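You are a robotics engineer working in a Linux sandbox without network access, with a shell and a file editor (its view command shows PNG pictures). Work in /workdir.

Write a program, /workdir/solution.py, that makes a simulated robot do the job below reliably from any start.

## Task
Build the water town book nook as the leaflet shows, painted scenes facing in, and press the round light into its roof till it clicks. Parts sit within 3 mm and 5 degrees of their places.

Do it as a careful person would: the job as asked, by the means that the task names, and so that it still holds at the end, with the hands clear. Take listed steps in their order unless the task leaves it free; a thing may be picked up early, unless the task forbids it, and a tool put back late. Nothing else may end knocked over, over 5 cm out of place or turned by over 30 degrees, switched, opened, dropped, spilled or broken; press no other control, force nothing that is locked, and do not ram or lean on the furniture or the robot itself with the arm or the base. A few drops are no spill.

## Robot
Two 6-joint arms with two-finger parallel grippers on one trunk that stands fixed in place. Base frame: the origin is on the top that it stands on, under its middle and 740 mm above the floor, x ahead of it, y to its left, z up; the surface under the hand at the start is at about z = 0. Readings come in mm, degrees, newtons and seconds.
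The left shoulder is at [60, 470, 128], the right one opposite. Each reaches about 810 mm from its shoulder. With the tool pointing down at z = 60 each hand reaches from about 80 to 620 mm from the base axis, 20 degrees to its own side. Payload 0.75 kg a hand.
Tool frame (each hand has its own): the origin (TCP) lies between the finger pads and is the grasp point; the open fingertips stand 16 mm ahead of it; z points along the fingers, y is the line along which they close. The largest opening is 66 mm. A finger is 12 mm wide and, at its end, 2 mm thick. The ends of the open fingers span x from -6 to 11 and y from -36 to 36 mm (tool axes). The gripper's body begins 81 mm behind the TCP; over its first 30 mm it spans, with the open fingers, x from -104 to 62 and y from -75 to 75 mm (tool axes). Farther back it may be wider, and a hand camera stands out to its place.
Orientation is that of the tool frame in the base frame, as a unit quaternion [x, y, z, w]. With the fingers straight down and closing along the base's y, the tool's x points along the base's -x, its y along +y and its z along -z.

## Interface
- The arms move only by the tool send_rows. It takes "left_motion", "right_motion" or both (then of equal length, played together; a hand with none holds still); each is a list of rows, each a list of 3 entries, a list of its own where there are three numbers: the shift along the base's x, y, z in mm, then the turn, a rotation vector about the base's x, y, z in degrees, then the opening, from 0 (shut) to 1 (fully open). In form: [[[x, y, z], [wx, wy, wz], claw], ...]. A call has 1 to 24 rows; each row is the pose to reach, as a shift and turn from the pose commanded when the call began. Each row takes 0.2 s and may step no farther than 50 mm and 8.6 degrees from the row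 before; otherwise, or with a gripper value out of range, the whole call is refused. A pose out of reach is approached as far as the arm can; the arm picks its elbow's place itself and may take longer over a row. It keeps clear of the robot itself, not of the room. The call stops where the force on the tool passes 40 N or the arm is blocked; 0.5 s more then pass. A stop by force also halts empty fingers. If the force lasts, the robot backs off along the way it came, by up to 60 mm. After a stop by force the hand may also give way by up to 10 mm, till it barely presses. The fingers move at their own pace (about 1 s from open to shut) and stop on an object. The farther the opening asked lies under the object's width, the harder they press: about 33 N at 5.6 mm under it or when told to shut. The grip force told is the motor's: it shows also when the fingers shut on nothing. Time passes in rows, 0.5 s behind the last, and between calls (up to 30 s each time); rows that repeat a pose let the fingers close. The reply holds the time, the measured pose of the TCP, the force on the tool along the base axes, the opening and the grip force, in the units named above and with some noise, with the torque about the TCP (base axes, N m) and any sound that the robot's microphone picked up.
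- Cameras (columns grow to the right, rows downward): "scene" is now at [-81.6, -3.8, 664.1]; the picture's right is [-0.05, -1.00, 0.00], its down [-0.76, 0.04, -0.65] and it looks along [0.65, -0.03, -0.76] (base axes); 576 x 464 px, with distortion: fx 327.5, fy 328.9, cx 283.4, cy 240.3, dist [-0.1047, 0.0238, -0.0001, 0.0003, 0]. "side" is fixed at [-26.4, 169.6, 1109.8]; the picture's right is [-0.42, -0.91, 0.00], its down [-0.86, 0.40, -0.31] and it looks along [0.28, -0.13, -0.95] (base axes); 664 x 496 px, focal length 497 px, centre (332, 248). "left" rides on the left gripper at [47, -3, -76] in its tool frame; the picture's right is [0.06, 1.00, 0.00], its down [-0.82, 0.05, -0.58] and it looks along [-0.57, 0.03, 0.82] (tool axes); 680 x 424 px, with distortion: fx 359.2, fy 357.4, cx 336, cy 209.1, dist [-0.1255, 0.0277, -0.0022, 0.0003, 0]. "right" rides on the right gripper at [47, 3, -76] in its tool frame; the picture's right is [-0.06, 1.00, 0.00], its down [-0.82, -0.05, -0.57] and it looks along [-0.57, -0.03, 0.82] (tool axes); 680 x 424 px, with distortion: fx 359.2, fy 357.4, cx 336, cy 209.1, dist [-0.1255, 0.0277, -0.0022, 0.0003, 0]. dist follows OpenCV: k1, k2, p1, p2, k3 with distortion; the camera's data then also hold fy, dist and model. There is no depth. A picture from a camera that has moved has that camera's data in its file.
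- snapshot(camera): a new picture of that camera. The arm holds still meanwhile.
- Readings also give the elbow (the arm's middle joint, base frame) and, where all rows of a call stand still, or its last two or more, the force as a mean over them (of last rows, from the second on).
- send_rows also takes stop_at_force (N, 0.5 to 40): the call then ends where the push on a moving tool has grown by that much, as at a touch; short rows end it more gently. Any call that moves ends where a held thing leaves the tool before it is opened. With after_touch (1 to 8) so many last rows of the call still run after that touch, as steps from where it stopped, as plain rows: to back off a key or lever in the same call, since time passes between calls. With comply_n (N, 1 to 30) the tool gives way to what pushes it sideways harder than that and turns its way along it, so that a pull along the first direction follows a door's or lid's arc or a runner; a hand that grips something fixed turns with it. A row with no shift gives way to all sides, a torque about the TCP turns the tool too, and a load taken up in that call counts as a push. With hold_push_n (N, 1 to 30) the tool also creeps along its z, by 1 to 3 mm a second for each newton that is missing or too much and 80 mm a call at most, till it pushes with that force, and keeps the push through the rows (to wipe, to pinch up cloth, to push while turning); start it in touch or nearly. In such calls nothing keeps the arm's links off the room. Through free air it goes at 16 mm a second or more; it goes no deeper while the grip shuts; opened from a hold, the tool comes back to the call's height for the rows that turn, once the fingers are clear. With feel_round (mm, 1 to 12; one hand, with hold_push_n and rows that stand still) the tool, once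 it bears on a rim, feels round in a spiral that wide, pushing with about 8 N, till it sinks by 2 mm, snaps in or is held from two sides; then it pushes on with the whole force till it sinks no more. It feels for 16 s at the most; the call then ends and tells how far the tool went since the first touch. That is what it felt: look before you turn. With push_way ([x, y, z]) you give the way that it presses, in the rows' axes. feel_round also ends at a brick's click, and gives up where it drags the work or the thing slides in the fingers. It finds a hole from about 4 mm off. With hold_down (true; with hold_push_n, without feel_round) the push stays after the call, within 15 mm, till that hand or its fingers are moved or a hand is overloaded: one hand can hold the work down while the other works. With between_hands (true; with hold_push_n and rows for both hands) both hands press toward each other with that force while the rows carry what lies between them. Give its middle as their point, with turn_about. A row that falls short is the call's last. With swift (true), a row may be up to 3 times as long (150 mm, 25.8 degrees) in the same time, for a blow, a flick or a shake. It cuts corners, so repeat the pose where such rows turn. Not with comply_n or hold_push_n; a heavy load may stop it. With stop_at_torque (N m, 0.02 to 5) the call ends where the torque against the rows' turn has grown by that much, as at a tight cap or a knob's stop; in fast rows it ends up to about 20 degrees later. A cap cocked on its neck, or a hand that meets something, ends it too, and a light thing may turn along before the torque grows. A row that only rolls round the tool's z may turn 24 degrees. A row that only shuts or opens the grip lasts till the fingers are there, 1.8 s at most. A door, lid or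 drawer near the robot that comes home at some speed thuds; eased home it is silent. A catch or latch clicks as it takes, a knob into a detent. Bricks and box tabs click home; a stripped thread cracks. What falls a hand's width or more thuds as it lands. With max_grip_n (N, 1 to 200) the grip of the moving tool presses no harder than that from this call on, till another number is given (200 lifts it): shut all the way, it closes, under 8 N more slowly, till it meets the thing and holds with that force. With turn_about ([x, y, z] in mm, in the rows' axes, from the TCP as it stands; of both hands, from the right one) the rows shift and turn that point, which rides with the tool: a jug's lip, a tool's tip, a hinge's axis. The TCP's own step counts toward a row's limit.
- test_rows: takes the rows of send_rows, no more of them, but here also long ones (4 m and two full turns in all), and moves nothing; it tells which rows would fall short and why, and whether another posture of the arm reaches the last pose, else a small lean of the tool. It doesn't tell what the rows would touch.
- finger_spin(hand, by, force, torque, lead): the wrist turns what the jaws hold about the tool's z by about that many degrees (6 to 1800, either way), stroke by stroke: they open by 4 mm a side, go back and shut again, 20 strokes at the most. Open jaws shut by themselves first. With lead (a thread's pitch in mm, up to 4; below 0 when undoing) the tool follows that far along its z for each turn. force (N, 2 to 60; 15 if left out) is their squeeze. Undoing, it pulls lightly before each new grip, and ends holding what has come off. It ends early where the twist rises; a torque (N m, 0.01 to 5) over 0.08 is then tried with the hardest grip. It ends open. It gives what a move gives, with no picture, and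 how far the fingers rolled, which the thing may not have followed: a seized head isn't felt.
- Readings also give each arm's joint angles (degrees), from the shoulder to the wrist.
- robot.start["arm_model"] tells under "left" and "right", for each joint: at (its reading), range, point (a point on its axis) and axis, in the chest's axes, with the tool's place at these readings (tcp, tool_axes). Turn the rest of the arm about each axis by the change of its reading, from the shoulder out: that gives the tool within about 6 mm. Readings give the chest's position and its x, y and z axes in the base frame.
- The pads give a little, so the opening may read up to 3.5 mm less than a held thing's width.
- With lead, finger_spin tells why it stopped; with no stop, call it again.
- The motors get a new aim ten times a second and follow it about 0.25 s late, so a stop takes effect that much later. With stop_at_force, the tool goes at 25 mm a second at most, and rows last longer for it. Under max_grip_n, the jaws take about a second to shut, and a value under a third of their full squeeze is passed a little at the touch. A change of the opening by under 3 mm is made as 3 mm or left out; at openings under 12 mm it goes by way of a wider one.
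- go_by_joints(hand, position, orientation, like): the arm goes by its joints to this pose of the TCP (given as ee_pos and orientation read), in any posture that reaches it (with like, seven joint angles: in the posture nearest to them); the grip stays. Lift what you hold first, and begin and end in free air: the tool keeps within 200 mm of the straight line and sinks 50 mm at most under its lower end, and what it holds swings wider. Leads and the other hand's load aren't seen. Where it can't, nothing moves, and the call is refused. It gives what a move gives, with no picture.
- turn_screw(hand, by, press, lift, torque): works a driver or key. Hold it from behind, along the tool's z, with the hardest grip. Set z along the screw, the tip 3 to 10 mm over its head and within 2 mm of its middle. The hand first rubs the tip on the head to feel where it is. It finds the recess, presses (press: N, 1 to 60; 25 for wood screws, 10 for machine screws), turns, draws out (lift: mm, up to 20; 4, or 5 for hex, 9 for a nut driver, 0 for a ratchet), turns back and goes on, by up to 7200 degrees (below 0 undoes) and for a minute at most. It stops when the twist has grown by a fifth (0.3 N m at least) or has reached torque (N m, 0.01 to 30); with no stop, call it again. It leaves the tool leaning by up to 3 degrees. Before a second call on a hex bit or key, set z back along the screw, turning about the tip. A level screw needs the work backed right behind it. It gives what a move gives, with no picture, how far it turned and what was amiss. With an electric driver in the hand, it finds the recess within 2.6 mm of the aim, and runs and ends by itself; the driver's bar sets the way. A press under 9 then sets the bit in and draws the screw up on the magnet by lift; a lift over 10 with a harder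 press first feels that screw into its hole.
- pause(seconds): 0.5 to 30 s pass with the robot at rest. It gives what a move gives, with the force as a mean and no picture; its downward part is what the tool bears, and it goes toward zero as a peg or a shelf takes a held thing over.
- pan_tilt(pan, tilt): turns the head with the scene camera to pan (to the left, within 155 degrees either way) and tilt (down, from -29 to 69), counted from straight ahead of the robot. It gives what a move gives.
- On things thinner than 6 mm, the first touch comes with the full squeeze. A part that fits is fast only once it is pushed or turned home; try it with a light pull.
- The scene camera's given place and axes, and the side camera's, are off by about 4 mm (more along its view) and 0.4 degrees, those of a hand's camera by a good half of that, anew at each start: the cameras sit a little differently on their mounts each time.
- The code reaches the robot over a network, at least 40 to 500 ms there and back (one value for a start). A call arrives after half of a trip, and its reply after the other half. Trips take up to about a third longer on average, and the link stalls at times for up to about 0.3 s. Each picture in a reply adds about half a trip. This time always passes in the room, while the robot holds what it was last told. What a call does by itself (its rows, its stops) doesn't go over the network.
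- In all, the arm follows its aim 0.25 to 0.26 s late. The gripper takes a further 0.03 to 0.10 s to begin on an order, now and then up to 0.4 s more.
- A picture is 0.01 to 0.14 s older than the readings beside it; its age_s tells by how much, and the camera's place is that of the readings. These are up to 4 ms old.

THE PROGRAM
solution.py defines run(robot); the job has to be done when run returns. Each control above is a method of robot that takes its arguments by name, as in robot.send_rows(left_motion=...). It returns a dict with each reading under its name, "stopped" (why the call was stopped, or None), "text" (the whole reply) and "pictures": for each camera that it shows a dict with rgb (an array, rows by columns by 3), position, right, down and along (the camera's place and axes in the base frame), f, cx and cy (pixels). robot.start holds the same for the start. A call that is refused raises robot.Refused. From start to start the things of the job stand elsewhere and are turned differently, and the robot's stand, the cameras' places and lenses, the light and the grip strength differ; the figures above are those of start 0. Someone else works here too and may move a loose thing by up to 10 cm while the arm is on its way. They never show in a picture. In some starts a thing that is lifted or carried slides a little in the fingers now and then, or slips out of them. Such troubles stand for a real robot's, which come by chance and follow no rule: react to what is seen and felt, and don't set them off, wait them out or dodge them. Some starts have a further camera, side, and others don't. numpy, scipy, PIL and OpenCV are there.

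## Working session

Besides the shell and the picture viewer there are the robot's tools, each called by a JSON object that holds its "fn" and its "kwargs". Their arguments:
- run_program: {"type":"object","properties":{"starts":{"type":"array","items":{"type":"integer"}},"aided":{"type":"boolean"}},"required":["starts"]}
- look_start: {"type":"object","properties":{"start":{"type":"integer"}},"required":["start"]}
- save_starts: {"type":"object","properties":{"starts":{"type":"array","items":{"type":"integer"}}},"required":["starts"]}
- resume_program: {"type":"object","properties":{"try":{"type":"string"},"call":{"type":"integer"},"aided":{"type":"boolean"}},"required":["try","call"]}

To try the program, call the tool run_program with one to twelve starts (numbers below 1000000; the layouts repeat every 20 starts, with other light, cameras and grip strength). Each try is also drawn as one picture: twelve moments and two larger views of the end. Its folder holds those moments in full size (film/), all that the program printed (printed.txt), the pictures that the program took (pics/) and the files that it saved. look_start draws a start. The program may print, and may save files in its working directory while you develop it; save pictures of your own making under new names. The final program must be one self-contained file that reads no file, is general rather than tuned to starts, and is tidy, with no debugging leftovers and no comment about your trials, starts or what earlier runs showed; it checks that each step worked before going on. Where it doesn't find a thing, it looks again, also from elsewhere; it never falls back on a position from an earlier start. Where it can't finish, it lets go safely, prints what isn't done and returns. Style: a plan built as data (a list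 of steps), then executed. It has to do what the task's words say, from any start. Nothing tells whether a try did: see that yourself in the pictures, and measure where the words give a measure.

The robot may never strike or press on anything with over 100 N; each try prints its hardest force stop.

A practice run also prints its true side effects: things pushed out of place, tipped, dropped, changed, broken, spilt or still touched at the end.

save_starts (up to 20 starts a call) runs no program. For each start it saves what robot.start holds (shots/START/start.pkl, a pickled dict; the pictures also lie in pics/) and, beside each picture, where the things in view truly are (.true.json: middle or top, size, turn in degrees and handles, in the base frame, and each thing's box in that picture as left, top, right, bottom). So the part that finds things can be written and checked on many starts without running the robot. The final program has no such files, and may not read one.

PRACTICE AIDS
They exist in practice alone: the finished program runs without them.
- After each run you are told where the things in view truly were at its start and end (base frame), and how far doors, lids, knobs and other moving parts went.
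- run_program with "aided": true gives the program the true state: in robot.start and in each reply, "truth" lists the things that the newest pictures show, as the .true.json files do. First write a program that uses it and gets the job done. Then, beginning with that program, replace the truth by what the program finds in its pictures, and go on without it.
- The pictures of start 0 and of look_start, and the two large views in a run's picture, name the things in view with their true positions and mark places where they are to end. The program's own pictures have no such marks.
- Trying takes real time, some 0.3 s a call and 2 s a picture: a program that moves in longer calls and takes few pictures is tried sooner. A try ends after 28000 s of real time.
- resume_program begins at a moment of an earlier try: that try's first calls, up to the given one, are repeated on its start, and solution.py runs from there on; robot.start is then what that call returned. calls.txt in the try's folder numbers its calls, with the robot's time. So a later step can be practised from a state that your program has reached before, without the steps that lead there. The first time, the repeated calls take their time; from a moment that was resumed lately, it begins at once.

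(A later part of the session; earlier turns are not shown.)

```bash
cd /workdir && cat src/l_fitting.py src/m_builder.py src/n_plan.py
```

```text
# ------------------------------------------------------------------ putting a held part into its place

class Study:
    """Some parts and the plinth, fitted together to some views. Each part lies at the end of a row of poses."""

    def __init__(self, room, views, links, seats):
        self.plinth, self.seats = room.plinth, seats
        self.links = {**links, room.plinth: [room.plinth.pose]}
        self.links.update({seat: [Unknown(seat.pose, *seat.play)] for seat in seats})
        unknowns = [link for row in self.links.values() for link in row if isinstance(link, Unknown)]
        self.unknowns = list(dict.fromkeys(unknowns + [view.camera for view in views]))
        self.sights = [sight for view in views for sight in self.sights_in(view)]

    def sights_in(self, view):
        return [view.sight(part.shape, links, part.foot) for part, links in self.links.items()]

    def pose(self, part):
        return links_of(self.links[part])[0]

    def fit(self, reaches=(9, 4, 3)):
        fit(self.sights, self.unknowns, reaches)

    def match(self, parts):
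        shapes = [part.foot or part.shape for part in parts]
        return match_of([sight for sight in self.sights if sight.shape in shapes])

    def shows(self, part):
        """Whether a part and what it goes onto were found."""
        return self.match([part]) > 0.33 and self.match([self.plinth] + self.seats) > 0.4

    def doubts(self, part, views):
        """How far a part's tips would be in doubt, with each of these views added."""
        points = part.tips if len(part.tips) > 1 else circle(12, 0, 2)
        tips = np.repeat(apply(self.pose(part), points), 3, axis=0)
        ways = np.tile(np.diag([1, 1, 0.5]), (len(points), 1))
        slopes = slopes_of(self.links[part], tips, ways, self.unknowns)
        for seat in self.seats:
            slopes -= slopes_of(self.links[seat], tips, ways, self.unknowns) / len(self.seats)
        known, doubts = firmness_of(self.unknowns) + sum(sight.firmness(self.unknowns) for sight in self.sights), []
        for view in views:
            firmness = (block_diag(known, firmness_of([view.camera]))
                        + sum(sight.firmness(self.unknowns + [view.camera]) for sight in self.sights_in(view)))
            doubts.append(np.trace(slopes @ np.linalg.inv(firmness)[:-6, :-6] @ slopes.T) / len(points))
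        return np.sqrt(doubts)

    def goal(self, part):
        """Where a part belongs, shifted as far as the tops of its seats are off their places."""
        def middle(poses):
            tops = np.vstack([apply(pose, seat.top) for seat, pose in zip(self.seats, poses)])
            return (tops.min(0) + tops.max(0)) / 2

        goal = part.goal_near(self.plinth, self.pose(part))
        if not self.seats or part in self.seats:
            return goal
        off = (middle([inv(self.plinth.pose) @ self.pose(seat) for seat in self.seats])
               - middle([seat.place for seat in self.seats]))
        return shift(*self.plinth.pose[:3, :3] @ off) @ goal


class Fitting:
    """One hand puts what it holds into its place, while the other hand's camera watches.

    Heights are those of the part's tips over the mouths of their holes.
    """
    TWISTS = ((0, 4), (-4, 8), (-8, 0))  # tried on a part whose turn is hard to see

    def __init__(self, scout, arm, seats, goal):
        self.scout, self.eyes, self.arm, self.seats, self.goal = scout, scout.eyes, arm, seats, goal
        self.part, self.helper, self.earlier = arm.load, arm.other, []
        self.weights = np.r_[1, 1, 0.4, np.full(3, max(20, 0.5 * self.part.shape.radius))]

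    @property
    def pose(self):
        return self.arm.pose @ self.arm.hold

    @property
    def height(self):
        return self.part.misses(self.pose, self.goal)[:, 2].max() - self.part.depth

    def tool(self, height, aside=0.0, twist=0.0):
        offset = aside * self.scout.plinth.pose[:3, :2] @ self.part.aside + (self.part.depth + height) * UP
        return shift(*offset) @ self.goal @ turn("z", twist) @ inv(self.arm.hold)

    def settle(self, height, aside=0.0, twist=0.0, within=0.8, tries=4):
        tip = apply(self.arm.hold, self.part.tip)
        self.arm.settle(self.tool(height, aside, twist), tip, self.weights, within, tries, free=height > 0)

    def bear(self, newtons):
        self.arm.bear(apply(self.pose, self.part.tip), newtons)

    def study(self, views, give=1.0):
        """The first of the views is the holding hand's own."""
        slip = Unknown(np.eye(4), give * np.array([2, 1, 2]), give * np.array([2, 4, 2]))
        roll = [Unknown(np.eye(4), 0.01, (0.01, 0.01, 8))] * bool(self.part.foot)
        return Study(self.scout.room, views, {self.part: views[0].tool + [slip, self.arm.hold] + roll}, self.seats)

    def post_helper(self, known=()):
        """Brings the helper's camera to where it adds most to the views that are known."""
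        arm, helper, part, tool = self.arm, self.helper, self.part, self.tool(-self.part.depth)
        later = [thing for pose in (tool, tool @ APPROACH[-1]) for thing in arm.body(arm.solve(pose))]
        target = apply(self.goal, part.tip) + (part.depth + part.shape.radius / 5) * UP
        postures = viewpoints(helper, target, (110 + part.shape.radius / 2, 300), (10, 65), helper.margin() + 3, 8000,
                              self.scout.room.obstacles(helper) + later)[:70]
        views = self.eyes.imagine(helper, postures)
        doubts = self.study(self.eyes.imagine(arm, arm.joints[None]) + list(known)).doubts(part, views)
        novelty = novelty_costs(np.reshape([view.camera.pose[:3, 3] for view in views], (-1, 3)), self.earlier)
        helper.claw = 1.0
        self.scout.go_to_one(helper, postures, 3 * np.log(doubts) + novelty / 4 + effort(helper.joints, postures) / 2000)

    def sight(self, twice=False, give=1.0):
        """Measures how the part stands and where it has to go: by one view of the helper, or by two."""
        self.arm.wait()
        views = [self.eyes.take(self.helper.hand)]
        if twice:
            self.earlier += views
            self.post_helper(views)
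            views.append(self.eyes.take(self.helper.hand))
        study = self.study([self.eyes.take(self.arm.hand)] + views, give)
        study.fit((9, 4, 3) if give < 2 else (22, 10, 4, 3))
        if not study.shows(self.part):
            raise Trouble(f"the cameras do not make out the held {self.part.name}")
        pose = study.pose(self.part)
        if self.part.foot:
            was = heading(inv(pose) @ self.pose)
            pose = self.eyes.roll(self.part, pose @ turn("z", was), views, 8 if twice else 3)
        self.arm.hold, self.goal = inv(self.arm.pose) @ pose, study.goal(self.part)

    def dive(self, twist):
        """Lowers the part with a light push. Lifts it again unless it goes in, and tells which."""
        self.settle(2, 0.06, twist)
        self.settle(-3, 0, twist, tries=1)
        self.bear(6)
        if -4.5 < self.height < -1.5:
            self.bear(8)
        if self.height < -4.5:
            self.settle(-self.part.depth, 0, twist, tries=2)
            self.bear(7)
            self.sight()
            if self.part.is_in(self.pose, self.goal):
                return True
        self.arm.glide(shift(z=6 - self.part.misses(self.pose, self.goal)[:, 2].min() + self.part.depth) @ self.arm.pose, 4)
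        return False

    def enter(self):
        self.settle(8, 1, within=1.5)
        if any(self.part.aside):
            self.settle(5, 0.3, within=1.2)
        for twists in self.TWISTS:
            self.settle(4, 0.1, within=1.2)
            self.sight(twice=True)
            if any(self.dive(twist if self.part.foot else 0) for twist in twists):
                return
        raise Trouble(f"the {self.part.name} does not go in")

    def run(self):
        """Leaves the part home and upright, with no strain in the arm."""
        if not self.part.is_in(self.pose, self.goal):
            self.arm.travel(self.arm.solve(self.tool(20, 1)))
        self.post_helper()
        self.sight(give=2.5)
        if not self.part.is_in(self.pose, self.goal):
            self.enter()
        for newtons in (8, 12, 16):
            if self.height > 2 - self.part.depth:
                self.bear(newtons)
        if self.part.clips:
            self.arm.settle(self.tool(-self.part.depth), np.zeros(3), np.array([1, 1, 0.2, 20, 20, 20]), 1, 3, free=False)
        self.bear(0)


# ------------------------------------------------------------------ taking, placing and mending

REACHING = np.array([1, 1, 1, 30, 30, 30])  # how much each way of missing counts when the hand reaches for a thing


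class Builder(Scout):
    """Takes the parts and puts them in their places."""

    def __init__(self, robot):
        super().__init__(robot)
        self.move = self.origin = None

    def is_in(self, part, pose):
        return part.is_in(pose, part.goal_near(self.plinth, pose))

    # Looking

    def locate(self, part, views, mm=5, degrees=5):
        """Finds a part near where it was, as the hand whose views these are will meet it."""
        middle = apply(part.pose, part.shape.middle)
        unknown = Unknown(shift(*middle), (mm, mm, 2.5), degrees)
        links = [unknown, shift(*-middle) @ part.pose]
        sights = [view.sight(part.shape, links) for view in views]
        fit(sights, [unknown], (24, 12, 5, 3) if mm > 2 else (8, 4, 3))
        if match_of(sights) < part.there:
            part.state = "lost"
            raise Trouble(f"the {part.name} is not where it was")
        pose = links_of(links)[0]
        part.pose = pose @ turn("z", heading(inv(pose) @ part.pose)) if part.foot else pose

    def find_again(self, part):
        """Looks for a part where it last was, and then all over the table."""
        views = []
        if part.pose is not None:
            if self.is_in(part, part.pose):
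                part.pose = part.goal_near(self.plinth, part.pose)
            else:
                part.pose = self.room.put_down(part.shape, part.pose)
            around = apply(part.pose, part.shape.middle)
            arm = self.nearest_arm(around)
            for _ in range(3):
                with contextlib.suppress(Trouble):
                    views.append(self.look_over(arm, around, views))
            match, pose, _ = self.eyes.measure(part, part.pose, views, 3, 3)
            part.pose, part.state = (pose, "loose") if match > part.sure + 0.07 else (None, "lost")
        self.find([part], views + [self.eyes.take("scene")])
        if part.pose is None:
            raise Trouble(f"the {part.name} is not to be found")

    def read_roll(self, part):
        """Looks at the peg of a round part, to see how that is turned."""
        foot, views = part.pose[:3, 3], []
        arm = self.nearest_arm(foot)
        for _ in range(2):
            postures = viewpoints(arm, foot, (140, 230), (25, 80), arm.margin() + 3, 6000)
            eyes = (arm.tool(postures) @ arm.calibration.mount())[:, :3, 3]
            costs = unit(eyes - foot) @ part.pose[:3, 2] + np.linalg.norm(eyes - foot, axis=1) / 150
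            costs += [3 * (1 - self.in_sight(eye, foot + circle(7, 0, 4), [part]).mean()) for eye in eyes]
            self.go_to_one(arm, postures, costs + novelty_costs(eyes, views) / 2)
            views.append(self.eyes.take(arm.hand))
        self.locate(part, views[:1])
        self.locate(part, views, 2, 2)
        part.pose = self.eyes.roll(part, part.pose, views, 90)

    def judge(self, study, part):
        """Notes a part as placed if a study shows it to sit well, else as loose."""
        pose, goal = study.pose(part), study.goal(part)
        part.state = "placed" if part.sits(pose, goal) else "loose"
        part.pose = goal if part.state == "placed" and part.clips else pose

    def check(self, part, seats):
        """Looks, from where both hands are, whether a part sits in its place."""
        self.move.arm.wait()
        views = [self.eyes.take(arm.hand) for arm in self.arms]
        study = Study(self.room, views, {part: [part.pose, Unknown(np.eye(4), (1.5, 1.5, 4), 2)]}, seats)
        study.fit((14, 6, 3, 3))
        if not study.shows(part):
            part.state = "lost"
            raise Trouble(f"the {part.name} is not to be seen in its place")
        self.judge(study, part)

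    def inspect(self, panels):
        """Looks from both sides whether the placed panels still stand upright."""
        target, views = apply(self.plinth.pose, (0, 0, PANEL_TOP - 30)), []
        for arm in self.arms:
            self.park(arm.other)
            views.append(self.look_over(arm, target, distances=(190, 300)))
        study = Study(self.room, views, {}, [part for part in self.room.parts.values()
                                             if part.clips and part.state == "placed"])
        study.fit((16, 8, 4, 3))
        for panel in panels:
            self.judge(study, panel)

    # Handling

    def plan_move(self, part):
        for arm in self.arms:
            self.park(arm)
        goals = part.goals(self.plinth)
        move = best_move(self.room, part, goals, self.arms)
        for count, dear in ((50, 6), (150, 14)):
            if (move is None or move.cost > dear) and not part.clips and not self.is_in(part, part.pose):
                move = best_move(self.room, part, goals, self.arms, free_spots(self.room, part, count))
        if move is None:
            raise Trouble(f"no hand can take the {part.name} where it lies")
        return move

    def take(self, part):
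        """Takes a part, and lifts it unless it stands in its holes already."""
        inside = self.is_in(part, part.pose)
        if part.foot and not inside:
            self.read_roll(part)
        move, planned = self.plan_move(part), part.pose
        arm = move.arm
        arm.claw = wide(move.grip) / FULL_OPENING
        arm.travel(arm.solve(planned @ move.tool @ APPROACH[-1]))
        views = [self.eyes.take(arm.hand)]
        self.locate(part, views)
        if not np.all(np.less(gap(planned @ move.tool, part.pose @ move.tool), (14, 10))):
            raise Trouble(f"the {part.name} lies otherwise than it seemed")
        arm.glide(part.pose @ move.tool @ APPROACH[2])
        arm.wait()
        self.locate(part, views + [self.eyes.take(arm.hand)], 2, 2)
        arm.settle(part.pose @ move.tool @ APPROACH[1], np.zeros(3), REACHING, 1.5, 2)
        arm.settle(part.pose @ move.tool, np.zeros(3), REACHING, 1.1, 3)
        arm.open_to(0)
        arm.stay()
        if not move.grip.fills(arm.opening):
            arm.open_to(wide(move.grip))
            part.state = "lost"
            raise Trouble(f"the fingers have missed the {part.name}")
        arm.load, arm.hold, part.state = part, inv(arm.pose) @ part.pose, "held"
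        self.move, self.origin = move, part.pose
        if not inside:
            arm.glide(shift(z=LIFT) @ arm.pose, 6)

    def let_go(self, opening):
        arm, part = self.move.arm, self.move.arm.load
        part.pose, part.state, arm.load = arm.pose @ arm.hold, "loose", None
        arm.open_to(opening)
        arm.glide(arm.pose @ APPROACH[-1], 7)

    def lay_down(self, target):
        """Leaves the held part on a free spot."""
        arm, weights = self.move.arm, np.array([0.3, 0.3, 1, 50, 50, 20])
        self.park(arm.other)
        arm.travel(arm.solve(shift(z=28) @ target @ inv(arm.hold)))
        arm.settle(shift(z=7) @ target @ inv(arm.hold), np.zeros(3), weights, 1.2, 3)
        arm.settle(shift(z=1) @ target @ inv(arm.hold), np.zeros(3), weights, 1.2, 1, free=False)
        for newtons in (3, 0):
            arm.bear(apply(arm.pose @ arm.hold, arm.load.shape.middle), newtons)
        self.let_go(wide(self.move.grip))

    def press(self, part):
        """Presses on the rim of a round part with both fingertips, harder and harder till it clicks."""
        arm, lean = self.move.arm, frame((self.move.target @ self.move.tool)[:3, :3])
        tip = np.array([PAD_MIDDLE - 5 * np.clip(6 * lean[2, 0], -1, 1), 0, FINGER_TIP])

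        def tool(height):
            return shift(*apply(part.pose, part.top).mean(0) + height * UP) @ lean @ shift(*-tip)

        arm.claw = (self.move.grip.width - 15) / FULL_OPENING
        arm.travel(arm.solve(tool(30)))
        self.locate(part, [self.eyes.take(arm.hand)], 2, 2)
        for height, tries in ((8, 2), (3, 4), (-1, 1)):
            arm.settle(tool(height), tip, REACHING, 1, tries, free=height > 0)
        for newtons in (6, 11, 16, 21, 26, 32):
            if not self.room.clicked:
                arm.bear(apply(arm.pose, tip), newtons)
        arm.bear(apply(arm.pose, tip), 0)
        arm.glide(shift(z=35) @ arm.pose, 7)

    # One step of the plan

    def recover(self):
        """Brings the arms clear of things after a mishap, and notes a part that has left the fingers."""
        for arm in self.arms:
            part = arm.load
            with contextlib.suppress(Trouble):
                if part:
                    arm.stay()
                if part and (self.is_in(part, arm.pose @ arm.hold) or not self.move.grip.fills(arm.opening)):
                    self.let_go(loose(self.move.grip))
                    part.state = "lost"
                if arm.clearance(arm.joints[None], self.room.obstacles(arm), 15)[0] < 12:
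                    arm.glide(shift(z=LIFT) @ arm.pose if arm.load else arm.pose @ APPROACH[-1], 7)
            if arm.adrift:
                with contextlib.suppress(Trouble):
                    arm.restart()

    def advance(self, step):
        """Takes a part on from the state that it is in."""
        part, seats = self.room.parts[step.part], [self.room.parts[name] for name in step.onto]
        panels = [seat for seat in seats if seat.clips]
        if part.state == "lost":
            self.find_again(part)
        if part.state == "held" and panels:
            self.lay_down(self.origin)
        if part.state == "loose" and panels and not self.is_in(part, part.pose):
            self.inspect(panels)
            for panel in panels:
                self.do(Step(panel.name), 2)
        if part.state == "loose":
            self.take(part)
        if part.state == "held" and not self.move.final:
            self.lay_down(self.move.target)
        if part.state == "held":
            Fitting(self, self.move.arm, seats, self.move.target).run()
            self.let_go(loose(self.move.grip))
            self.check(part, seats)
        if step.clicks and not self.room.clicked and self.is_in(part, part.pose):
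            self.press(part)
            self.check(part, seats)

    def do(self, step, tries=7):
        """Tells whether a step is done, after as many tries as it takes."""
        part = self.room.parts[step.part]
        self.room.clicked = False
        for _ in range(tries):
            if part.state == "placed" and (self.room.clicked or not step.clicks):
                return True
            try:
                self.advance(step)
            except Trouble as trouble:
                print(f"{step.part}: {trouble}")
                self.recover()
        return part.state in ("placed", "loose") and self.is_in(part, part.pose) and self.room.clicked >= step.clicks

    def finish(self):
        """Puts back what a hand still holds, and takes both hands away."""
        self.recover()
        if any(arm.load for arm in self.arms):
            with contextlib.suppress(Trouble):
                self.lay_down(self.origin)
        for arm in self.arms:
            with contextlib.suppress(Trouble):
                self.park(arm)


# ------------------------------------------------------------------ the plan

@dataclass
class Step:
    part: str
    onto: tuple = ()  # what it rests on, if not the plinth
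    clicks: bool = False  # whether it has to be pressed till it clicks


PLAN = [
    Step("tree"),
    Step("pagoda"),
    Step("bridge"),
    Step("boat"),
    Step("lamp"),
    Step("sky"),
    Step("green wall"),
    Step("red wall"),
    Step("gate"),
    Step("beam", onto=("green wall", "red wall")),
    Step("roof", onto=("sky", "green wall", "red wall", "gate")),
    Step("light", onto=("roof",), clicks=True),
]


def run(robot):
    builder, to_do = Builder(robot), list(PLAN)
    try:
        builder.survey()
        while to_do and builder.do(to_do[0]):
            to_do.pop(0)
    except Trouble as trouble:
        print(trouble)
    builder.finish()
    print("Not done: " + ", ".join(step.part for step in to_do) if to_do else "The book nook is built.")
```

```bash
cd /workdir && cat src/a_geom.py src/b_kin.py src/c_shape.py src/d_kit.py
```

```text
"""Builds the water town book nook. Lengths are in mm, poses are 4 x 4 matrices."""
import contextlib
import functools
import itertools
from dataclasses import dataclass, field

import cv2
import numpy as np
from scipy.linalg import block_diag
from scipy.ndimage import maximum_filter
from scipy.sparse.csgraph import dijkstra
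from scipy.spatial import ConvexHull
from scipy.spatial.transform import Rotation

DEG = np.pi / 180
HANDS = ("left", "right")
OTHER = {"left": "right", "right": "left"}
RNG = np.random.default_rng(1)


class Trouble(Exception):
    """A step did not work."""


class Stopped(Trouble):
    """A move ended early."""


# ------------------------------------------------------------------ poses

def frame(rotation=np.eye(3), position=(0, 0, 0)):
    pose = np.eye(4)
    pose[:3, :3] = rotation
    pose[:3, 3] = position
    return pose


def shift(x=0, y=0, z=0):
    return frame(position=(x, y, z))


def spin(axis, angle):
    """Rotation matrices about a coordinate axis, for one angle or an array of them (radians)."""
    i = "xyz".index(axis)
    j, k = (i + 1) % 3, (i + 2) % 3
    matrix = np.zeros(np.shape(angle) + (3, 3))
    matrix[..., i, i] = 1
    matrix[..., j, j] = matrix[..., k, k] = np.cos(angle)
    matrix[..., k, j] = np.sin(angle)
    matrix[..., j, k] = -np.sin(angle)
    return matrix


def turn(axis, degrees):
    return frame(spin(axis, degrees * DEG))


def inv(pose):
    return frame(pose[:3, :3].T, -pose[:3, :3].T @ pose[:3, 3])


def apply(pose, points):
    return np.asarray(points) @ pose[:3, :3].T + pose[:3, 3]


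def unit(vectors):
    return vectors / np.maximum(np.linalg.norm(vectors, axis=-1, keepdims=True), 1e-9)


def nudge(six):
    """The pose of a shift and a rotation vector."""
    return frame(cv2.Rodrigues(np.asarray(six[3:], float))[0], six[:3])


def as_six(pose):
    return np.r_[pose[:3, 3], Rotation.from_matrix(pose[:3, :3]).as_rotvec()]


def gap(a, b):
    """How far two poses lie apart, in mm and in degrees."""
    six = as_six(inv(a) @ b)
    return np.linalg.norm(six[:3]), np.linalg.norm(six[3:]) / DEG


def blend(a, b, share):
    return a @ nudge(share * as_six(inv(a) @ b))


def heading(pose):
    return np.arctan2(pose[1, 0] - pose[0, 1], pose[0, 0] + pose[1, 1]) / DEG


# ------------------------------------------------------------------ the arms' kinematics

UPPER_ARM = np.array([60.0, 0, 300])
FOREARM, HAND_LENGTH = 300.0, 199.7
JOINT_LOW = np.array([-170, -95, 22, -168, 14, -168]) * DEG
JOINT_HIGH = np.array([170, 66, 165, 168, 121, 168]) * DEG
DOWN = turn("y", 180)


def chain(shoulder, joints):
    """Frames of upper arm, forearm, wrist link and tool, for an array of joint angles."""
    q = np.moveaxis(np.asarray(joints), -1, 0)
    upper = spin("z", q[0]) @ spin("y", q[1])
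    fore = upper @ spin("y", q[2])
    link = fore @ spin("z", q[3]) @ spin("y", q[4])
    elbow = shoulder + upper @ UPPER_ARM
    wrist = elbow + FOREARM * fore[..., 2]
    tip = wrist + HAND_LENGTH * link[..., 2]
    poses = np.zeros((4,) + q[0].shape + (4, 4))
    poses[..., 3, 3] = 1
    for pose, rotation, position in zip(poses, (upper, fore, link, link @ spin("z", q[5])),
                                        (shoulder, elbow, wrist, tip)):
        pose[..., :3, :3] = rotation
        pose[..., :3, 3] = position
    return poses


def solve_joints(shoulder, tools):
    """Joint angles for an array of tool poses; not a number where the wrist is out of reach."""
    wrist = tools[..., :3, 3] - HAND_LENGTH * tools[..., :3, 2] - shoulder
    x, y, z = np.moveaxis(wrist, -1, 0)
    reach, upper = np.linalg.norm(wrist, axis=-1), np.linalg.norm(UPPER_ARM)
    slope = np.arctan2(np.hypot(x, y), z)
    with np.errstate(invalid="ignore"):
        rise = np.arccos((upper**2 + reach**2 - FOREARM**2) / (2 * upper * reach))
        fall = np.arccos((FOREARM**2 + reach**2 - upper**2) / (2 * FOREARM * reach))
    waist = np.arctan2(y, x)
    lift = slope - rise - np.arctan2(UPPER_ARM[0], UPPER_ARM[2])
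    rest = np.swapaxes(spin("z", waist) @ spin("y", slope + fall), -1, -2) @ tools[..., :3, :3]
    return np.stack([waist, lift, slope + fall - lift,
                     np.arctan2(rest[..., 1, 2], rest[..., 0, 2]),
                     np.arccos(np.clip(rest[..., 2, 2], -1, 1)),
                     np.arctan2(rest[..., 2, 1], -rest[..., 2, 0])], axis=-1)


def joint_room(joints):
    """Degrees left to the nearest end of a joint's working range."""
    room = np.minimum(joints - JOINT_LOW, JOINT_HIGH - joints).min(axis=-1) / DEG
    return np.nan_to_num(room, nan=-99)


# ------------------------------------------------------------------ shapes

def block(x, y, z):
    """Corners of a box. Each extent is a (from, to) pair, or a width about zero."""
    spans = [s if np.ndim(s) else (-s / 2, s / 2) for s in (x, y, z)]
    return np.array(list(itertools.product(*spans)), float)


def circle(radius, z, sides=32, at=(0, 0)):
    angles = np.arange(sides) * 2 * np.pi / sides
    return np.c_[at[0] + radius * np.cos(angles), at[1] + radius * np.sin(angles), np.full(sides, z)]


def turned(profile, sides=32, at=(0, 0)):
    """Corners of a round body, from (radius, height) pairs."""
    return np.vstack([circle(radius, z, sides, at) for radius, z in profile])


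def tapered(profile, at=(0, 0)):
    """Corners of a square body, from (width, height) pairs."""
    return np.vstack([block(width, width, (z, z)) for width, z in profile]) + (*at, 0)


def slab(outline, thickness):
    """Corners of a sheet that lies across the x axis, from (y, z) pairs."""
    return np.array([(x, y, z) for x in (-thickness / 2, thickness / 2) for y, z in outline], float)


def mirrored(outline):
    return list(outline) + [(-y, z) for y, z in reversed(outline)]


def rectangle(x, y, z):
    """Outline of a flat box, corner after corner."""
    corners = np.unique(block(x, y, z), axis=0)
    return corners[[0, 1, 3, 2]]


def hull_of(corners):
    """Face planes (normal, offset) and edges (two ends, two faces) of a convex body."""
    hull = ConvexHull(corners)
    _, first, face = np.unique(np.round(hull.equations * (300, 300, 300, 10)), axis=0,
                               return_index=True, return_inverse=True)
    edges = [(*np.delete(simplex, k), face[i], face[j])
             for i, simplex in enumerate(hull.simplices) for k, j in enumerate(hull.neighbors[i])
             if face[i] < face[j]]
    return hull.equations[first], np.array(edges)


class Shape:
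    """Convex solids, with points along all the edges that a camera may see.

    A solid is (corners, colour). A coat (facing, from height, colour) repaints the faces that look
    one way. A mark is a flat figure on a face: (outline, facing, colour inside, colour around).
    Solids of the vague colour hide what is behind them, but have no edges to look for.
    """

    def __init__(self, solids, marks=(), coats=(), spacing=2.0, vague=None):
        self.solids = [corners for corners, _ in solids]
        self.corners = np.vstack(self.solids)
        self.middle = (self.corners.min(0) + self.corners.max(0)) / 2
        self.half = self.corners.max(0) - self.middle
        self.radius = np.linalg.norm(self.corners - self.middle, axis=1).max()
        hulls = [hull_of(corners) for corners in self.solids]
        self.planes = np.vstack([planes for planes, _ in hulls])
        self.starts = np.cumsum([0] + [len(planes) for planes, _ in hulls[:-1]])
        paints = np.array([PAINT[colour] for _, colour in solids])
        lines = [(corners[a], corners[b], planes[[f, g], :3], corners.mean(0), paints[[k, k]], k)
                 for k, (corners, (planes, edges)) in enumerate(zip(self.solids, hulls))
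                 for a, b, f, g in edges if solids[k][1] != vague]
        lines += [(a, b, [facing, facing], outline.mean(0), [PAINT[inside], PAINT[around]], -1)
                  for outline, facing, inside, around in marks
                  for a, b in zip(outline, np.roll(outline, 1, axis=0))]
        a, b, faces, within, colours, owner = (np.array(column) for column in zip(*lines))
        length = np.linalg.norm(b - a, axis=1)
        count = np.ceil(length / spacing).astype(int)
        line = np.repeat(np.arange(len(a)), count)
        share = np.concatenate([(np.arange(n) + 0.5) / n for n in count])
        points = a[line] + share[:, None] * (b - a)[line]
        twins = (paints == colours[line, :1]) & (np.arange(len(solids)) != owner[line, None])
        seam = np.zeros(len(line), bool)
        for one, two in (faces[line].swapaxes(0, 1), faces[line, ::-1].swapaxes(0, 1)):
            seam |= (((self.depths(points + 0.2 * one - 0.3 * two) < 0) & twins).any(1)
                     & (self.depths(points + 0.2 * one + 0.3 * two) > 0).all(1))
        keep = (~seam | (owner[line] < 0)) & (self.depths(points) > -0.3).all(1)
        line, self.points = line[keep], points[keep]
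        self.along, self.length = unit(b - a)[line], (length / count)[line]
        self.faces, self.within, self.colours = faces[line], within[line], colours[line]
        self.marked = owner[line] < 0
        self.sharp = (self.faces[:, 0] * self.faces[:, 1]).sum(1) < 0.6
        self.widths = np.full(self.colours.shape, 1e6)
        for facing, height, colour in coats:
            covered = (self.points[:, 2] >= height) & ~self.marked
            coated = (self.faces @ facing > 0.99) & covered[:, None]
            self.colours[coated] = PAINT[colour]
            self.widths[coated[:, ::-1]] = np.ptp(self.corners @ facing)

    def depths(self, points):
        """How far each point lies outside each solid (below zero: inside)."""
        heights = points @ self.planes[:, :3].T + self.planes[:, 3]
        return np.maximum.reduceat(heights, self.starts, axis=1)

    def distances(self, points, care):
        """At least how far each point is from the shape; coarse beyond the distances cared for."""
        distance = np.linalg.norm(np.maximum(np.abs(points - self.middle) - self.half, 0), axis=1)
        near = distance < care
        exact = self.depths(points[near]).min(1)
        distance[near] = np.where(exact < 0, exact, np.maximum(exact, distance[near]))
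        return distance

    def hides(self, eye, points, swell=0.0):
        """Which points lie behind this shape, seen from the eye."""
        rays = points - eye
        towards = self.middle - eye
        nearest = np.clip(rays @ towards / (rays**2).sum(1), 0, 1)
        hidden = np.linalg.norm(nearest[:, None] * rays - towards, axis=1) < self.radius + swell + 1
        slope = (rays[hidden] @ self.planes[:, :3].T).astype(np.float32)
        slope[np.abs(slope) < 1e-6] = 1e-6
        cross = (swell - self.planes[:, 3] - self.planes[:, :3] @ eye).astype(np.float32) / slope
        enter = np.maximum.reduceat(np.where(slope < 0, cross, 0), self.starts, axis=1)
        leave = np.minimum.reduceat(np.where(slope > 0, cross, 1), self.starts, axis=1)
        hidden[hidden] = (np.maximum(enter, 0) < np.minimum(leave, 1)).any(1)
        return hidden


# ------------------------------------------------------------------ the kit

# Each paint as it looks lit and shaded, in a picture balanced on the plinth's paving.
PALETTE = {
    "any": ((255, 255, 255), (9, 9, 9)),
    "paving": ((185, 186, 180), (120, 120, 115)),
    "canal": ((85, 155, 190), (55, 105, 130)),
    "dark": ((75, 58, 48), (22, 16, 12)),
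    "green": ((115, 174, 90), (75, 115, 58)),
    "red": ((200, 76, 66), (100, 30, 26)),
    "orange": ((175, 125, 80), (115, 80, 50)),
    "yellow": ((255, 225, 105), (165, 143, 65)),
    "hull": ((140, 102, 78), (62, 44, 28)),
    "slate": ((90, 92, 96), (30, 30, 30)),
    "ply": ((108, 88, 74), (48, 37, 28)),
    "birch": ((205, 180, 132), (112, 94, 64)),
    "pine": ((180, 145, 108), (80, 58, 35)),
    "tan": ((205, 172, 132), (72, 54, 36)),
    "gold": ((205, 168, 62), (135, 108, 42)),
    "leaf": ((112, 160, 80), (40, 68, 26)),
    "bark": ((95, 75, 62), (42, 31, 22)),
    "white": ((235, 235, 232), (95, 93, 86)),
    "grey": ((135, 140, 145), (80, 84, 88)),
    "night": ((52, 65, 98), (26, 30, 48)),
    "stone": ((158, 160, 160), (80, 78, 72)),
    "lacquer": ((145, 45, 38), (60, 20, 16)),
    "beam": ((106, 84, 76), (48, 32, 25)),
    "roof": ((95, 99, 110), (30, 31, 35)),
    "ring": ((78, 80, 86), (15, 16, 19)),
    "board": ((160, 152, 132), (95, 90, 77)),
    "table": ((185, 160, 128), (112, 94, 72)),
    "finger": ((80, 80, 80), (14, 14, 14)),
    "jade": ((55, 110, 80), (25, 60, 40)),
    "brick": ((135, 95, 68), (68, 48, 35)),
    "plaster": ((184, 180, 171), (95, 93, 88)),
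    "moon": ((195, 190, 145), (120, 115, 85)),
    "hill": ((40, 55, 62), (20, 27, 28)),
    "paper": ((215, 209, 200), (135, 130, 124)),
}
PAINT = {name: index for index, name in enumerate(PALETTE)}
COLOURS = np.array(list(PALETTE.values()), np.float32) / 255

UP, FRONT, BACK = np.array([(0, 0, 1), (-1, 0, 0), (1, 0, 0)])
BOARD_TOP, PLINTH_TOP, PEG, PANEL_TOP = 9, 31, 14, 150
HOLES = {"green": (47, 26), "red": (52, -27), "orange": (-40, 4), "yellow": (-46, -31)}
BRIDGE_X, END_SLOT, SIDE_SLOT = 4, 78, 50
END_CLIPS = [shift(155, y, BOARD_TOP - PLINTH_TOP) for y in (135, 285)]
WALL_CLIPS = [shift(x, y, BOARD_TOP - PLINTH_TOP) @ turn("z", 90) for x, y in ((30, 385), (40, -385))]


def plinth_shape():
    """The plinth. Its frame is the middle of its top, with x towards the far end of the canal."""
    marks = []
    for side in (-1, 1):
        marks += [(rectangle(8.2, 76.6, 0) + (side * END_SLOT, 0, 0), UP, "dark", "any"),
                  (rectangle(121.2, 8.2, 0) + (0, side * SIDE_SLOT, 0), UP, "dark", "paving"),
                  (rectangle(11.25, 11.25, 0) + (BRIDGE_X, side * 30, 0), UP, "dark", "paving")]
    for colour, at in HOLES.items():
        marks += [(rectangle(11.25, 11.25, 0) + (*at, 0), UP, "dark", colour),
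                  (circle(11.1, 0, 24, at), UP, colour, "any")]
    return Shape([(block(180, 124, (-22, 0)), "dark")], marks, [(UP, -1, "paving")], spacing=3)


def board_shape():
    """The board that the plinth is let into, with its holders, in the plinth's frame."""
    holders = [((22, 22, 12), at) for at in
               [(15, 135), (15, 205), (-65, 135), (-65, 205), (-70, -125), (-70, -185)]]
    for side in (-1, 1):
        holders += [((24, 6, 47), (20, -155 + 50 * side)),
                    ((22, 16, 18), (155, 135 + 26 * side)), ((22, 16, 18), (155, 285 + 26 * side)),
                    ((16, 22, 18), (30 + 42 * side, 385)), ((16, 22, 18), (40 + 42 * side, -385)),
                    ((30, 138, 6), (82 * side, 0))]
    top = BOARD_TOP - PLINTH_TOP
    solids = [(block(x, y, (top, top + z)) + (*at, 0), "pine") for (x, y, z), at in holders]
    return Shape([(block((-110, 190), 840, (-PLINTH_TOP, top)), "board")] + solids, spacing=5)


def leaflet_shape(side=((0, 0), (0, 4), (148, 265), (152, 265), (193, 0))):
    """The leaflet on its stand; its frame is the middle of its lower edge."""
    return Shape([(np.array([(x, y, z) for x, z in side for y in (-210, 210)], float), "paper")], spacing=6)


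def peg(colour="ply", at=(0, 0)):
    return tapered([(8, 0), (8, PEG)], at), colour


def pagoda_shape():
    solids = [peg(), (turned([(3.2, 87), (3.2, 93), (1, 100)], 12), "gold")]
    for tier in range(4):
        z, room, eave = PEG + 17.9 * tier, 24.2 - 3.3 * tier, 34.6 - 2.86 * tier
        ridge = (room - 3.3, z + 16.7) if tier < 3 else (7, 87)
        solids += [(tapered([(room, max(z - 1.2, PEG)), (room, z + 12.5)]), "lacquer"),
                   (tapered([(eave, z + 12.5), (eave, z + 13.3), ridge]), "slate")]
    return Shape(solids)


def tree_shape(**options):
    return Shape([peg("tan"), (turned([(8, PEG), (4.6, 19.2)], 16), "bark"),
                  (turned([(4.6, 19.2), (3.85, 48.5)], 16), "bark"),
                  (turned([(17, 48.5), (17.3, 80), (11.6, 90), (4.5, 96)], 24), "leaf")], **options)


def bridge_shape():
    angles = np.radians([0, 22.5, 45, 67.5, 90])
    arch = np.c_[18 * np.cos(angles), PEG + 20 * np.sin(angles)]
    deck = np.c_[arch[:, 0], np.interp(arch[:, 0], (13, 40), (46, 28))]
    pieces = [[arch[0], (40, PEG), (40, 28), deck[0]]]
    pieces += [[*arch[k:k + 2], *deck[k:k + 2]] for k in range(4)]
    solids = [(slab(np.array(piece) * (side, 1), 20), "stone") for piece in pieces for side in (-1, 1)]
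    return Shape(solids + [peg(at=(0, -30)), peg(at=(0, 30))])


def boat_shape():
    hull = np.vstack([block(44, 8, (PEG, 23)), block(20, 18, (PEG, 23))])
    canopy = slab(mirrored([(8, 23), (8, 30.2), (5.2, 35), (2, 37)]), 18)
    return Shape([peg(), (hull, "hull"), (canopy, "slate")])


def lamp_shape():
    tiers = [(12.8, PEG, 18.3, "slate"), (5.5, 18.3, 59.3, "slate"), (14, 59.3, 75, "gold"), (14.2, 75, 78, "slate")]
    return Shape([peg()] + [(block(width, width, (low, high)), colour) for width, low, high, colour in tiers])


def ring_on_face(radius, height):
    return circle(radius, -2.5, 40)[:, [2, 0, 1]] + (0, 0, height)


def end_panel_shape(marks, coats):
    """Sky or gate. A panel stands across the x axis, with its painted face towards -x."""
    solids = [(block(5, 73.5, (0, PEG)), "ply"), (block(5, 105, (PEG, 164)), "ply")]
    return Shape(solids, marks, coats + [(BACK, 0, "birch")], spacing=3)


def wall_shape(houses, back):
    solids = [(block(5, 118, (0, PEG)), "ply"), (block(5, 150, (PEG, 152)), "ply")]
    top = np.array([(75, 152), (75, 164), (6.6, 164), (4.4, 161), (4.4, 152)])
    solids += [(slab(top * (side, 1), 5), "ply") for side in (-1, 1)]
    coats = [(FRONT, 0, "slate"), (FRONT, 25, houses), (FRONT, 125, "night"), (BACK, 0, back)]
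    return Shape(solids, (), coats, spacing=3)


def beam_shape():
    solids = [(block(8, 105, (32.3, 44)), "beam"), (slab(mirrored([(43, 26.4), (47, 32.3)]), 8), "beam")]
    lantern = [(3, 0), (7.5, 4.5), (7.5, 13.5), (3, 18)]
    return Shape(solids + [(turned(lantern, 16, (0, y)), "red") for y in (-26, 0, 26)])


def roof_shape():
    return Shape([(block(175, 119, (0, 14)), "roof"), (turned([(25, 14), (25, 28)]), "ring")],
                 [(circle(20.5, 28), UP, "any", "ring")], spacing=3)


def light_shape():
    return Shape([(turned([(18, 0), (20, 2), (20, 24.3), (18.3, 26)]), "white")],
                 [(circle(9.1, 26), UP, "grey", "white")])


@dataclass
class Grip:
    """A way to take a part: the fingers close on a point, along the y axis turned by each of the turns."""
    point: tuple
    width: float
    turns: tuple = (90, 270)
    leans: tuple = tuple(range(0, 71, 10))
    reaches: tuple = (8,)
    penalty: float = 0.0

    def fills(self, opening):
        """Whether shut fingers that stand so far apart have the part between them."""
        return max(self.width - 5, 0.8) < opening < self.width + 3

    def poses(self):
        """The tool's poses in the part's frame, and what speaks against each."""
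        return [(shift(*self.point) @ turn("z", about) @ turn("y", lean) @ DOWN @ turn("z", flip)
                 @ shift(-PAD_MIDDLE, 0, reach - FINGER_TIP), self.penalty + (self.reaches[0] - reach) / 4)
                for about in self.turns for lean in self.leans for flip in (0, 180) for reach in self.reaches
                if lean or not flip]


@dataclass(eq=False)
class Part:
    """A part of the kit: how it looks, where it belongs, and where it was last seen."""
    name: str
    shape: Shape
    keys: tuple  # its main paints
    place: np.ndarray = None  # in the plinth's frame
    turns: tuple = (0,)  # turns about its upright axis that make no difference
    grips: tuple = ()
    rests: tuple = (np.eye(4),)  # the ways it may lie on the table
    tips: tuple = ((0, 0, 0),)  # the points that have to meet their holes
    depth: float = PEG
    aside: tuple = (0, 0)  # it comes down this far beside its place, clear of its neighbours
    sign: Shape = None  # the piece of it that has its main paints, if not all of it
    foot: Shape = None  # of a ragged round part: the trim piece that shows just how it stands and is turned
    clips: tuple = ()  # the board's clips that can hold it, in the plinth's frame
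    sure: float = 0.53  # the share of its edges that have to show for it to count as found
    there: float = 0.47  # and for it to count as still there
    play: tuple = ((0.3, 0.4, 0.2), (0.2, 1, 0.2))  # how far it may be off when placed (own axes; mm, degrees)
    pose: np.ndarray = None
    state: str = "lost"  # or loose, held, placed

    @property
    def tip(self):
        return np.mean(self.tips, axis=0)

    @property
    def top(self):
        """Its highest corners."""
        return self.shape.corners[self.shape.corners[:, 2] > self.shape.corners[:, 2].max() - 0.1]

    def goals(self, plinth):
        return [plinth.pose @ self.place @ turn("z", about) for about in self.turns]

    def goal_near(self, plinth, pose):
        """Its place, turned as nearly like a pose as may be."""
        goal = min(self.goals(plinth), key=lambda goal: gap(goal, pose)[1])
        return goal @ turn("z", heading(inv(goal) @ pose)) if len(self.turns) > 4 else goal

    def misses(self, pose, goal):
        """How far its tips lie from those at a goal."""
        return apply(pose, self.tips) - apply(goal, self.tips)

    def is_in(self, pose, goal):
        """Whether all its tips have entered their holes."""
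        misses = self.misses(pose, goal)
        return misses[:, 2].max() < self.depth - 4 and np.abs(misses[:, :2]).max() < 4.5 and misses[:, 2].min() > -8

    def sits(self, pose, goal):
        """Whether it is home, and upright if it is a panel."""
        lean = (apply(inv(goal) @ pose, self.top)[:, 0] - self.top[:, 0]).mean() if self.clips else 0
        return max(np.abs(self.misses(pose, goal)).max(), abs(lean)) < 2.3 and gap(pose, goal)[1] < 9


def kit():
    """The parts, by name."""
    def at(x, y, z=-PEG, about=0):
        return shift(x, y, z) @ turn("z", about)

    half, quarters, round_about = (0, 180), (0, 90, 180, 270), tuple(range(0, 360, 15))
    upright, steep = np.eye(4), tuple(range(0, 91, 10))
    end_grips = [Grip((0, y, 156), 5, reaches=(10,), penalty=abs(y) / 15) for y in (0, -15, 15)]
    wall_grips = [Grip((0, y, 152), 5, reaches=(12,), penalty=abs(y) / 15) for y in (0, -18, 18)]
    end_tips, wall_tips = [((0, -y, 0), (0, y, 0)) for y in (36, 59)]
    sky = end_panel_shape([(ring_on_face(18.8, 118.5), FRONT, "moon", "night")],
                          [(FRONT, 0, "hill"), (FRONT, 50, "night")])
    gate = end_panel_shape([(ring_on_face(51.4, 88), FRONT, "slate", "plaster"),
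                            (ring_on_face(45.3, 88), FRONT, "any", "slate")],
                           [(FRONT, 0, "slate"), (FRONT, 22, "plaster")])
    parts = [
        Part("plinth", plinth_shape(), ("canal",), np.eye(4), state="placed",
             sign=Shape([(block(176, (-15, 19), (-4, 0)), "canal")])),
        Part("leaflet", leaflet_shape(), ("paper",), sign=leaflet_shape([(0, 0), (8, 0), (60, 108), (68, 108)]),
             sure=0.72),
        Part("tree", tree_shape(), ("leaf", "bark"), at(*HOLES["green"]), quarters,
             [Grip((0, 0, 66), 35, round_about, tuple(range(0, 131, 10)), (7, 3))],
             [turn("y", 90), upright], foot=tree_shape(spacing=1, vague="leaf"), there=0.26),
        Part("pagoda", pagoda_shape(), ("lacquer", "slate"), at(*HOLES["red"]), quarters,
             [Grip((0, 0, 80.5), 26, quarters, steep, (10,))], [upright, turn("y", 94.6)]),
        Part("bridge", bridge_shape(), ("stone",), at(BRIDGE_X, 0), half,
             [Grip((0, y, 41), 20, leans=steep, reaches=(6,), penalty=abs(y) / 8) for y in (0, -6, 6)],
             [upright, turn("y", 90)], ((0, -30, 0), (0, 30, 0))),
        Part("boat", boat_shape(), ("hull", "slate"), at(*HOLES["orange"]), half,
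             [Grip((0, 0, 24), 18, half, reaches=(6,)), Grip((0, 0, 19), 44, leans=tuple(range(0, 91, 5)), reaches=(4, 2))],
             [upright, turn("x", 90)]),
        Part("lamp", lamp_shape(), ("gold", "slate"), at(*HOLES["yellow"]), quarters,
             [Grip((0, 0, 68), 14, quarters, steep, (8, 4))], [upright, turn("y", 90)]),
        Part("sky", sky, ("night", "hill", "moon"), at(END_SLOT, 0), grips=end_grips, tips=end_tips, aside=(8, 0),
             clips=END_CLIPS),
        Part("green wall", wall_shape("plaster", "jade"), ("plaster", "night", "gold", "jade"), at(0, SIDE_SLOT, about=90),
             grips=wall_grips, tips=wall_tips, aside=(-8, 8), clips=WALL_CLIPS),
        Part("red wall", wall_shape("brick", "lacquer"), ("brick", "night", "gold", "lacquer"), at(0, -SIDE_SLOT, about=-90),
             grips=wall_grips, tips=wall_tips, aside=(-8, -8), clips=WALL_CLIPS),
        Part("gate", gate, ("plaster", "slate"), at(-END_SLOT, 0), grips=end_grips,
             tips=end_tips, aside=(-10, 0), clips=END_CLIPS,
             sign=Shape([(block(5, 105, (PEG, 45)), "plaster"), (block(5, 105, (132, 164)), "plaster")])),
        Part("beam", beam_shape(), ("beam", "red"), at(0, 0, PANEL_TOP - 44), half,
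             [Grip((0, 0, 37), 8, leans=steep)], [upright, turn("y", 96)],
             ((0, -50, 32), (0, 50, 32)), depth=12),
        Part("roof", roof_shape(), ("roof",), at(0, 0, PANEL_TOP - 10), half,
             [Grip((0, 0, 23), 50, round_about, reaches=(6, 3))],
             tips=[(x, y, 0) for x in (-80, 80) for y in (-52, 52)], depth=10, play=((1.5, 1.5, 0.5), 0.4)),
        Part("light", light_shape(), ("white", "grey"), at(0, 0, PANEL_TOP + 4), tuple(range(0, 360, 45)),
             [Grip((0, 0, 22), 40, round_about, reaches=(5, 2))], [upright, turn("x", 90)]),
    ]
    return {part.name: part for part in parts}
```

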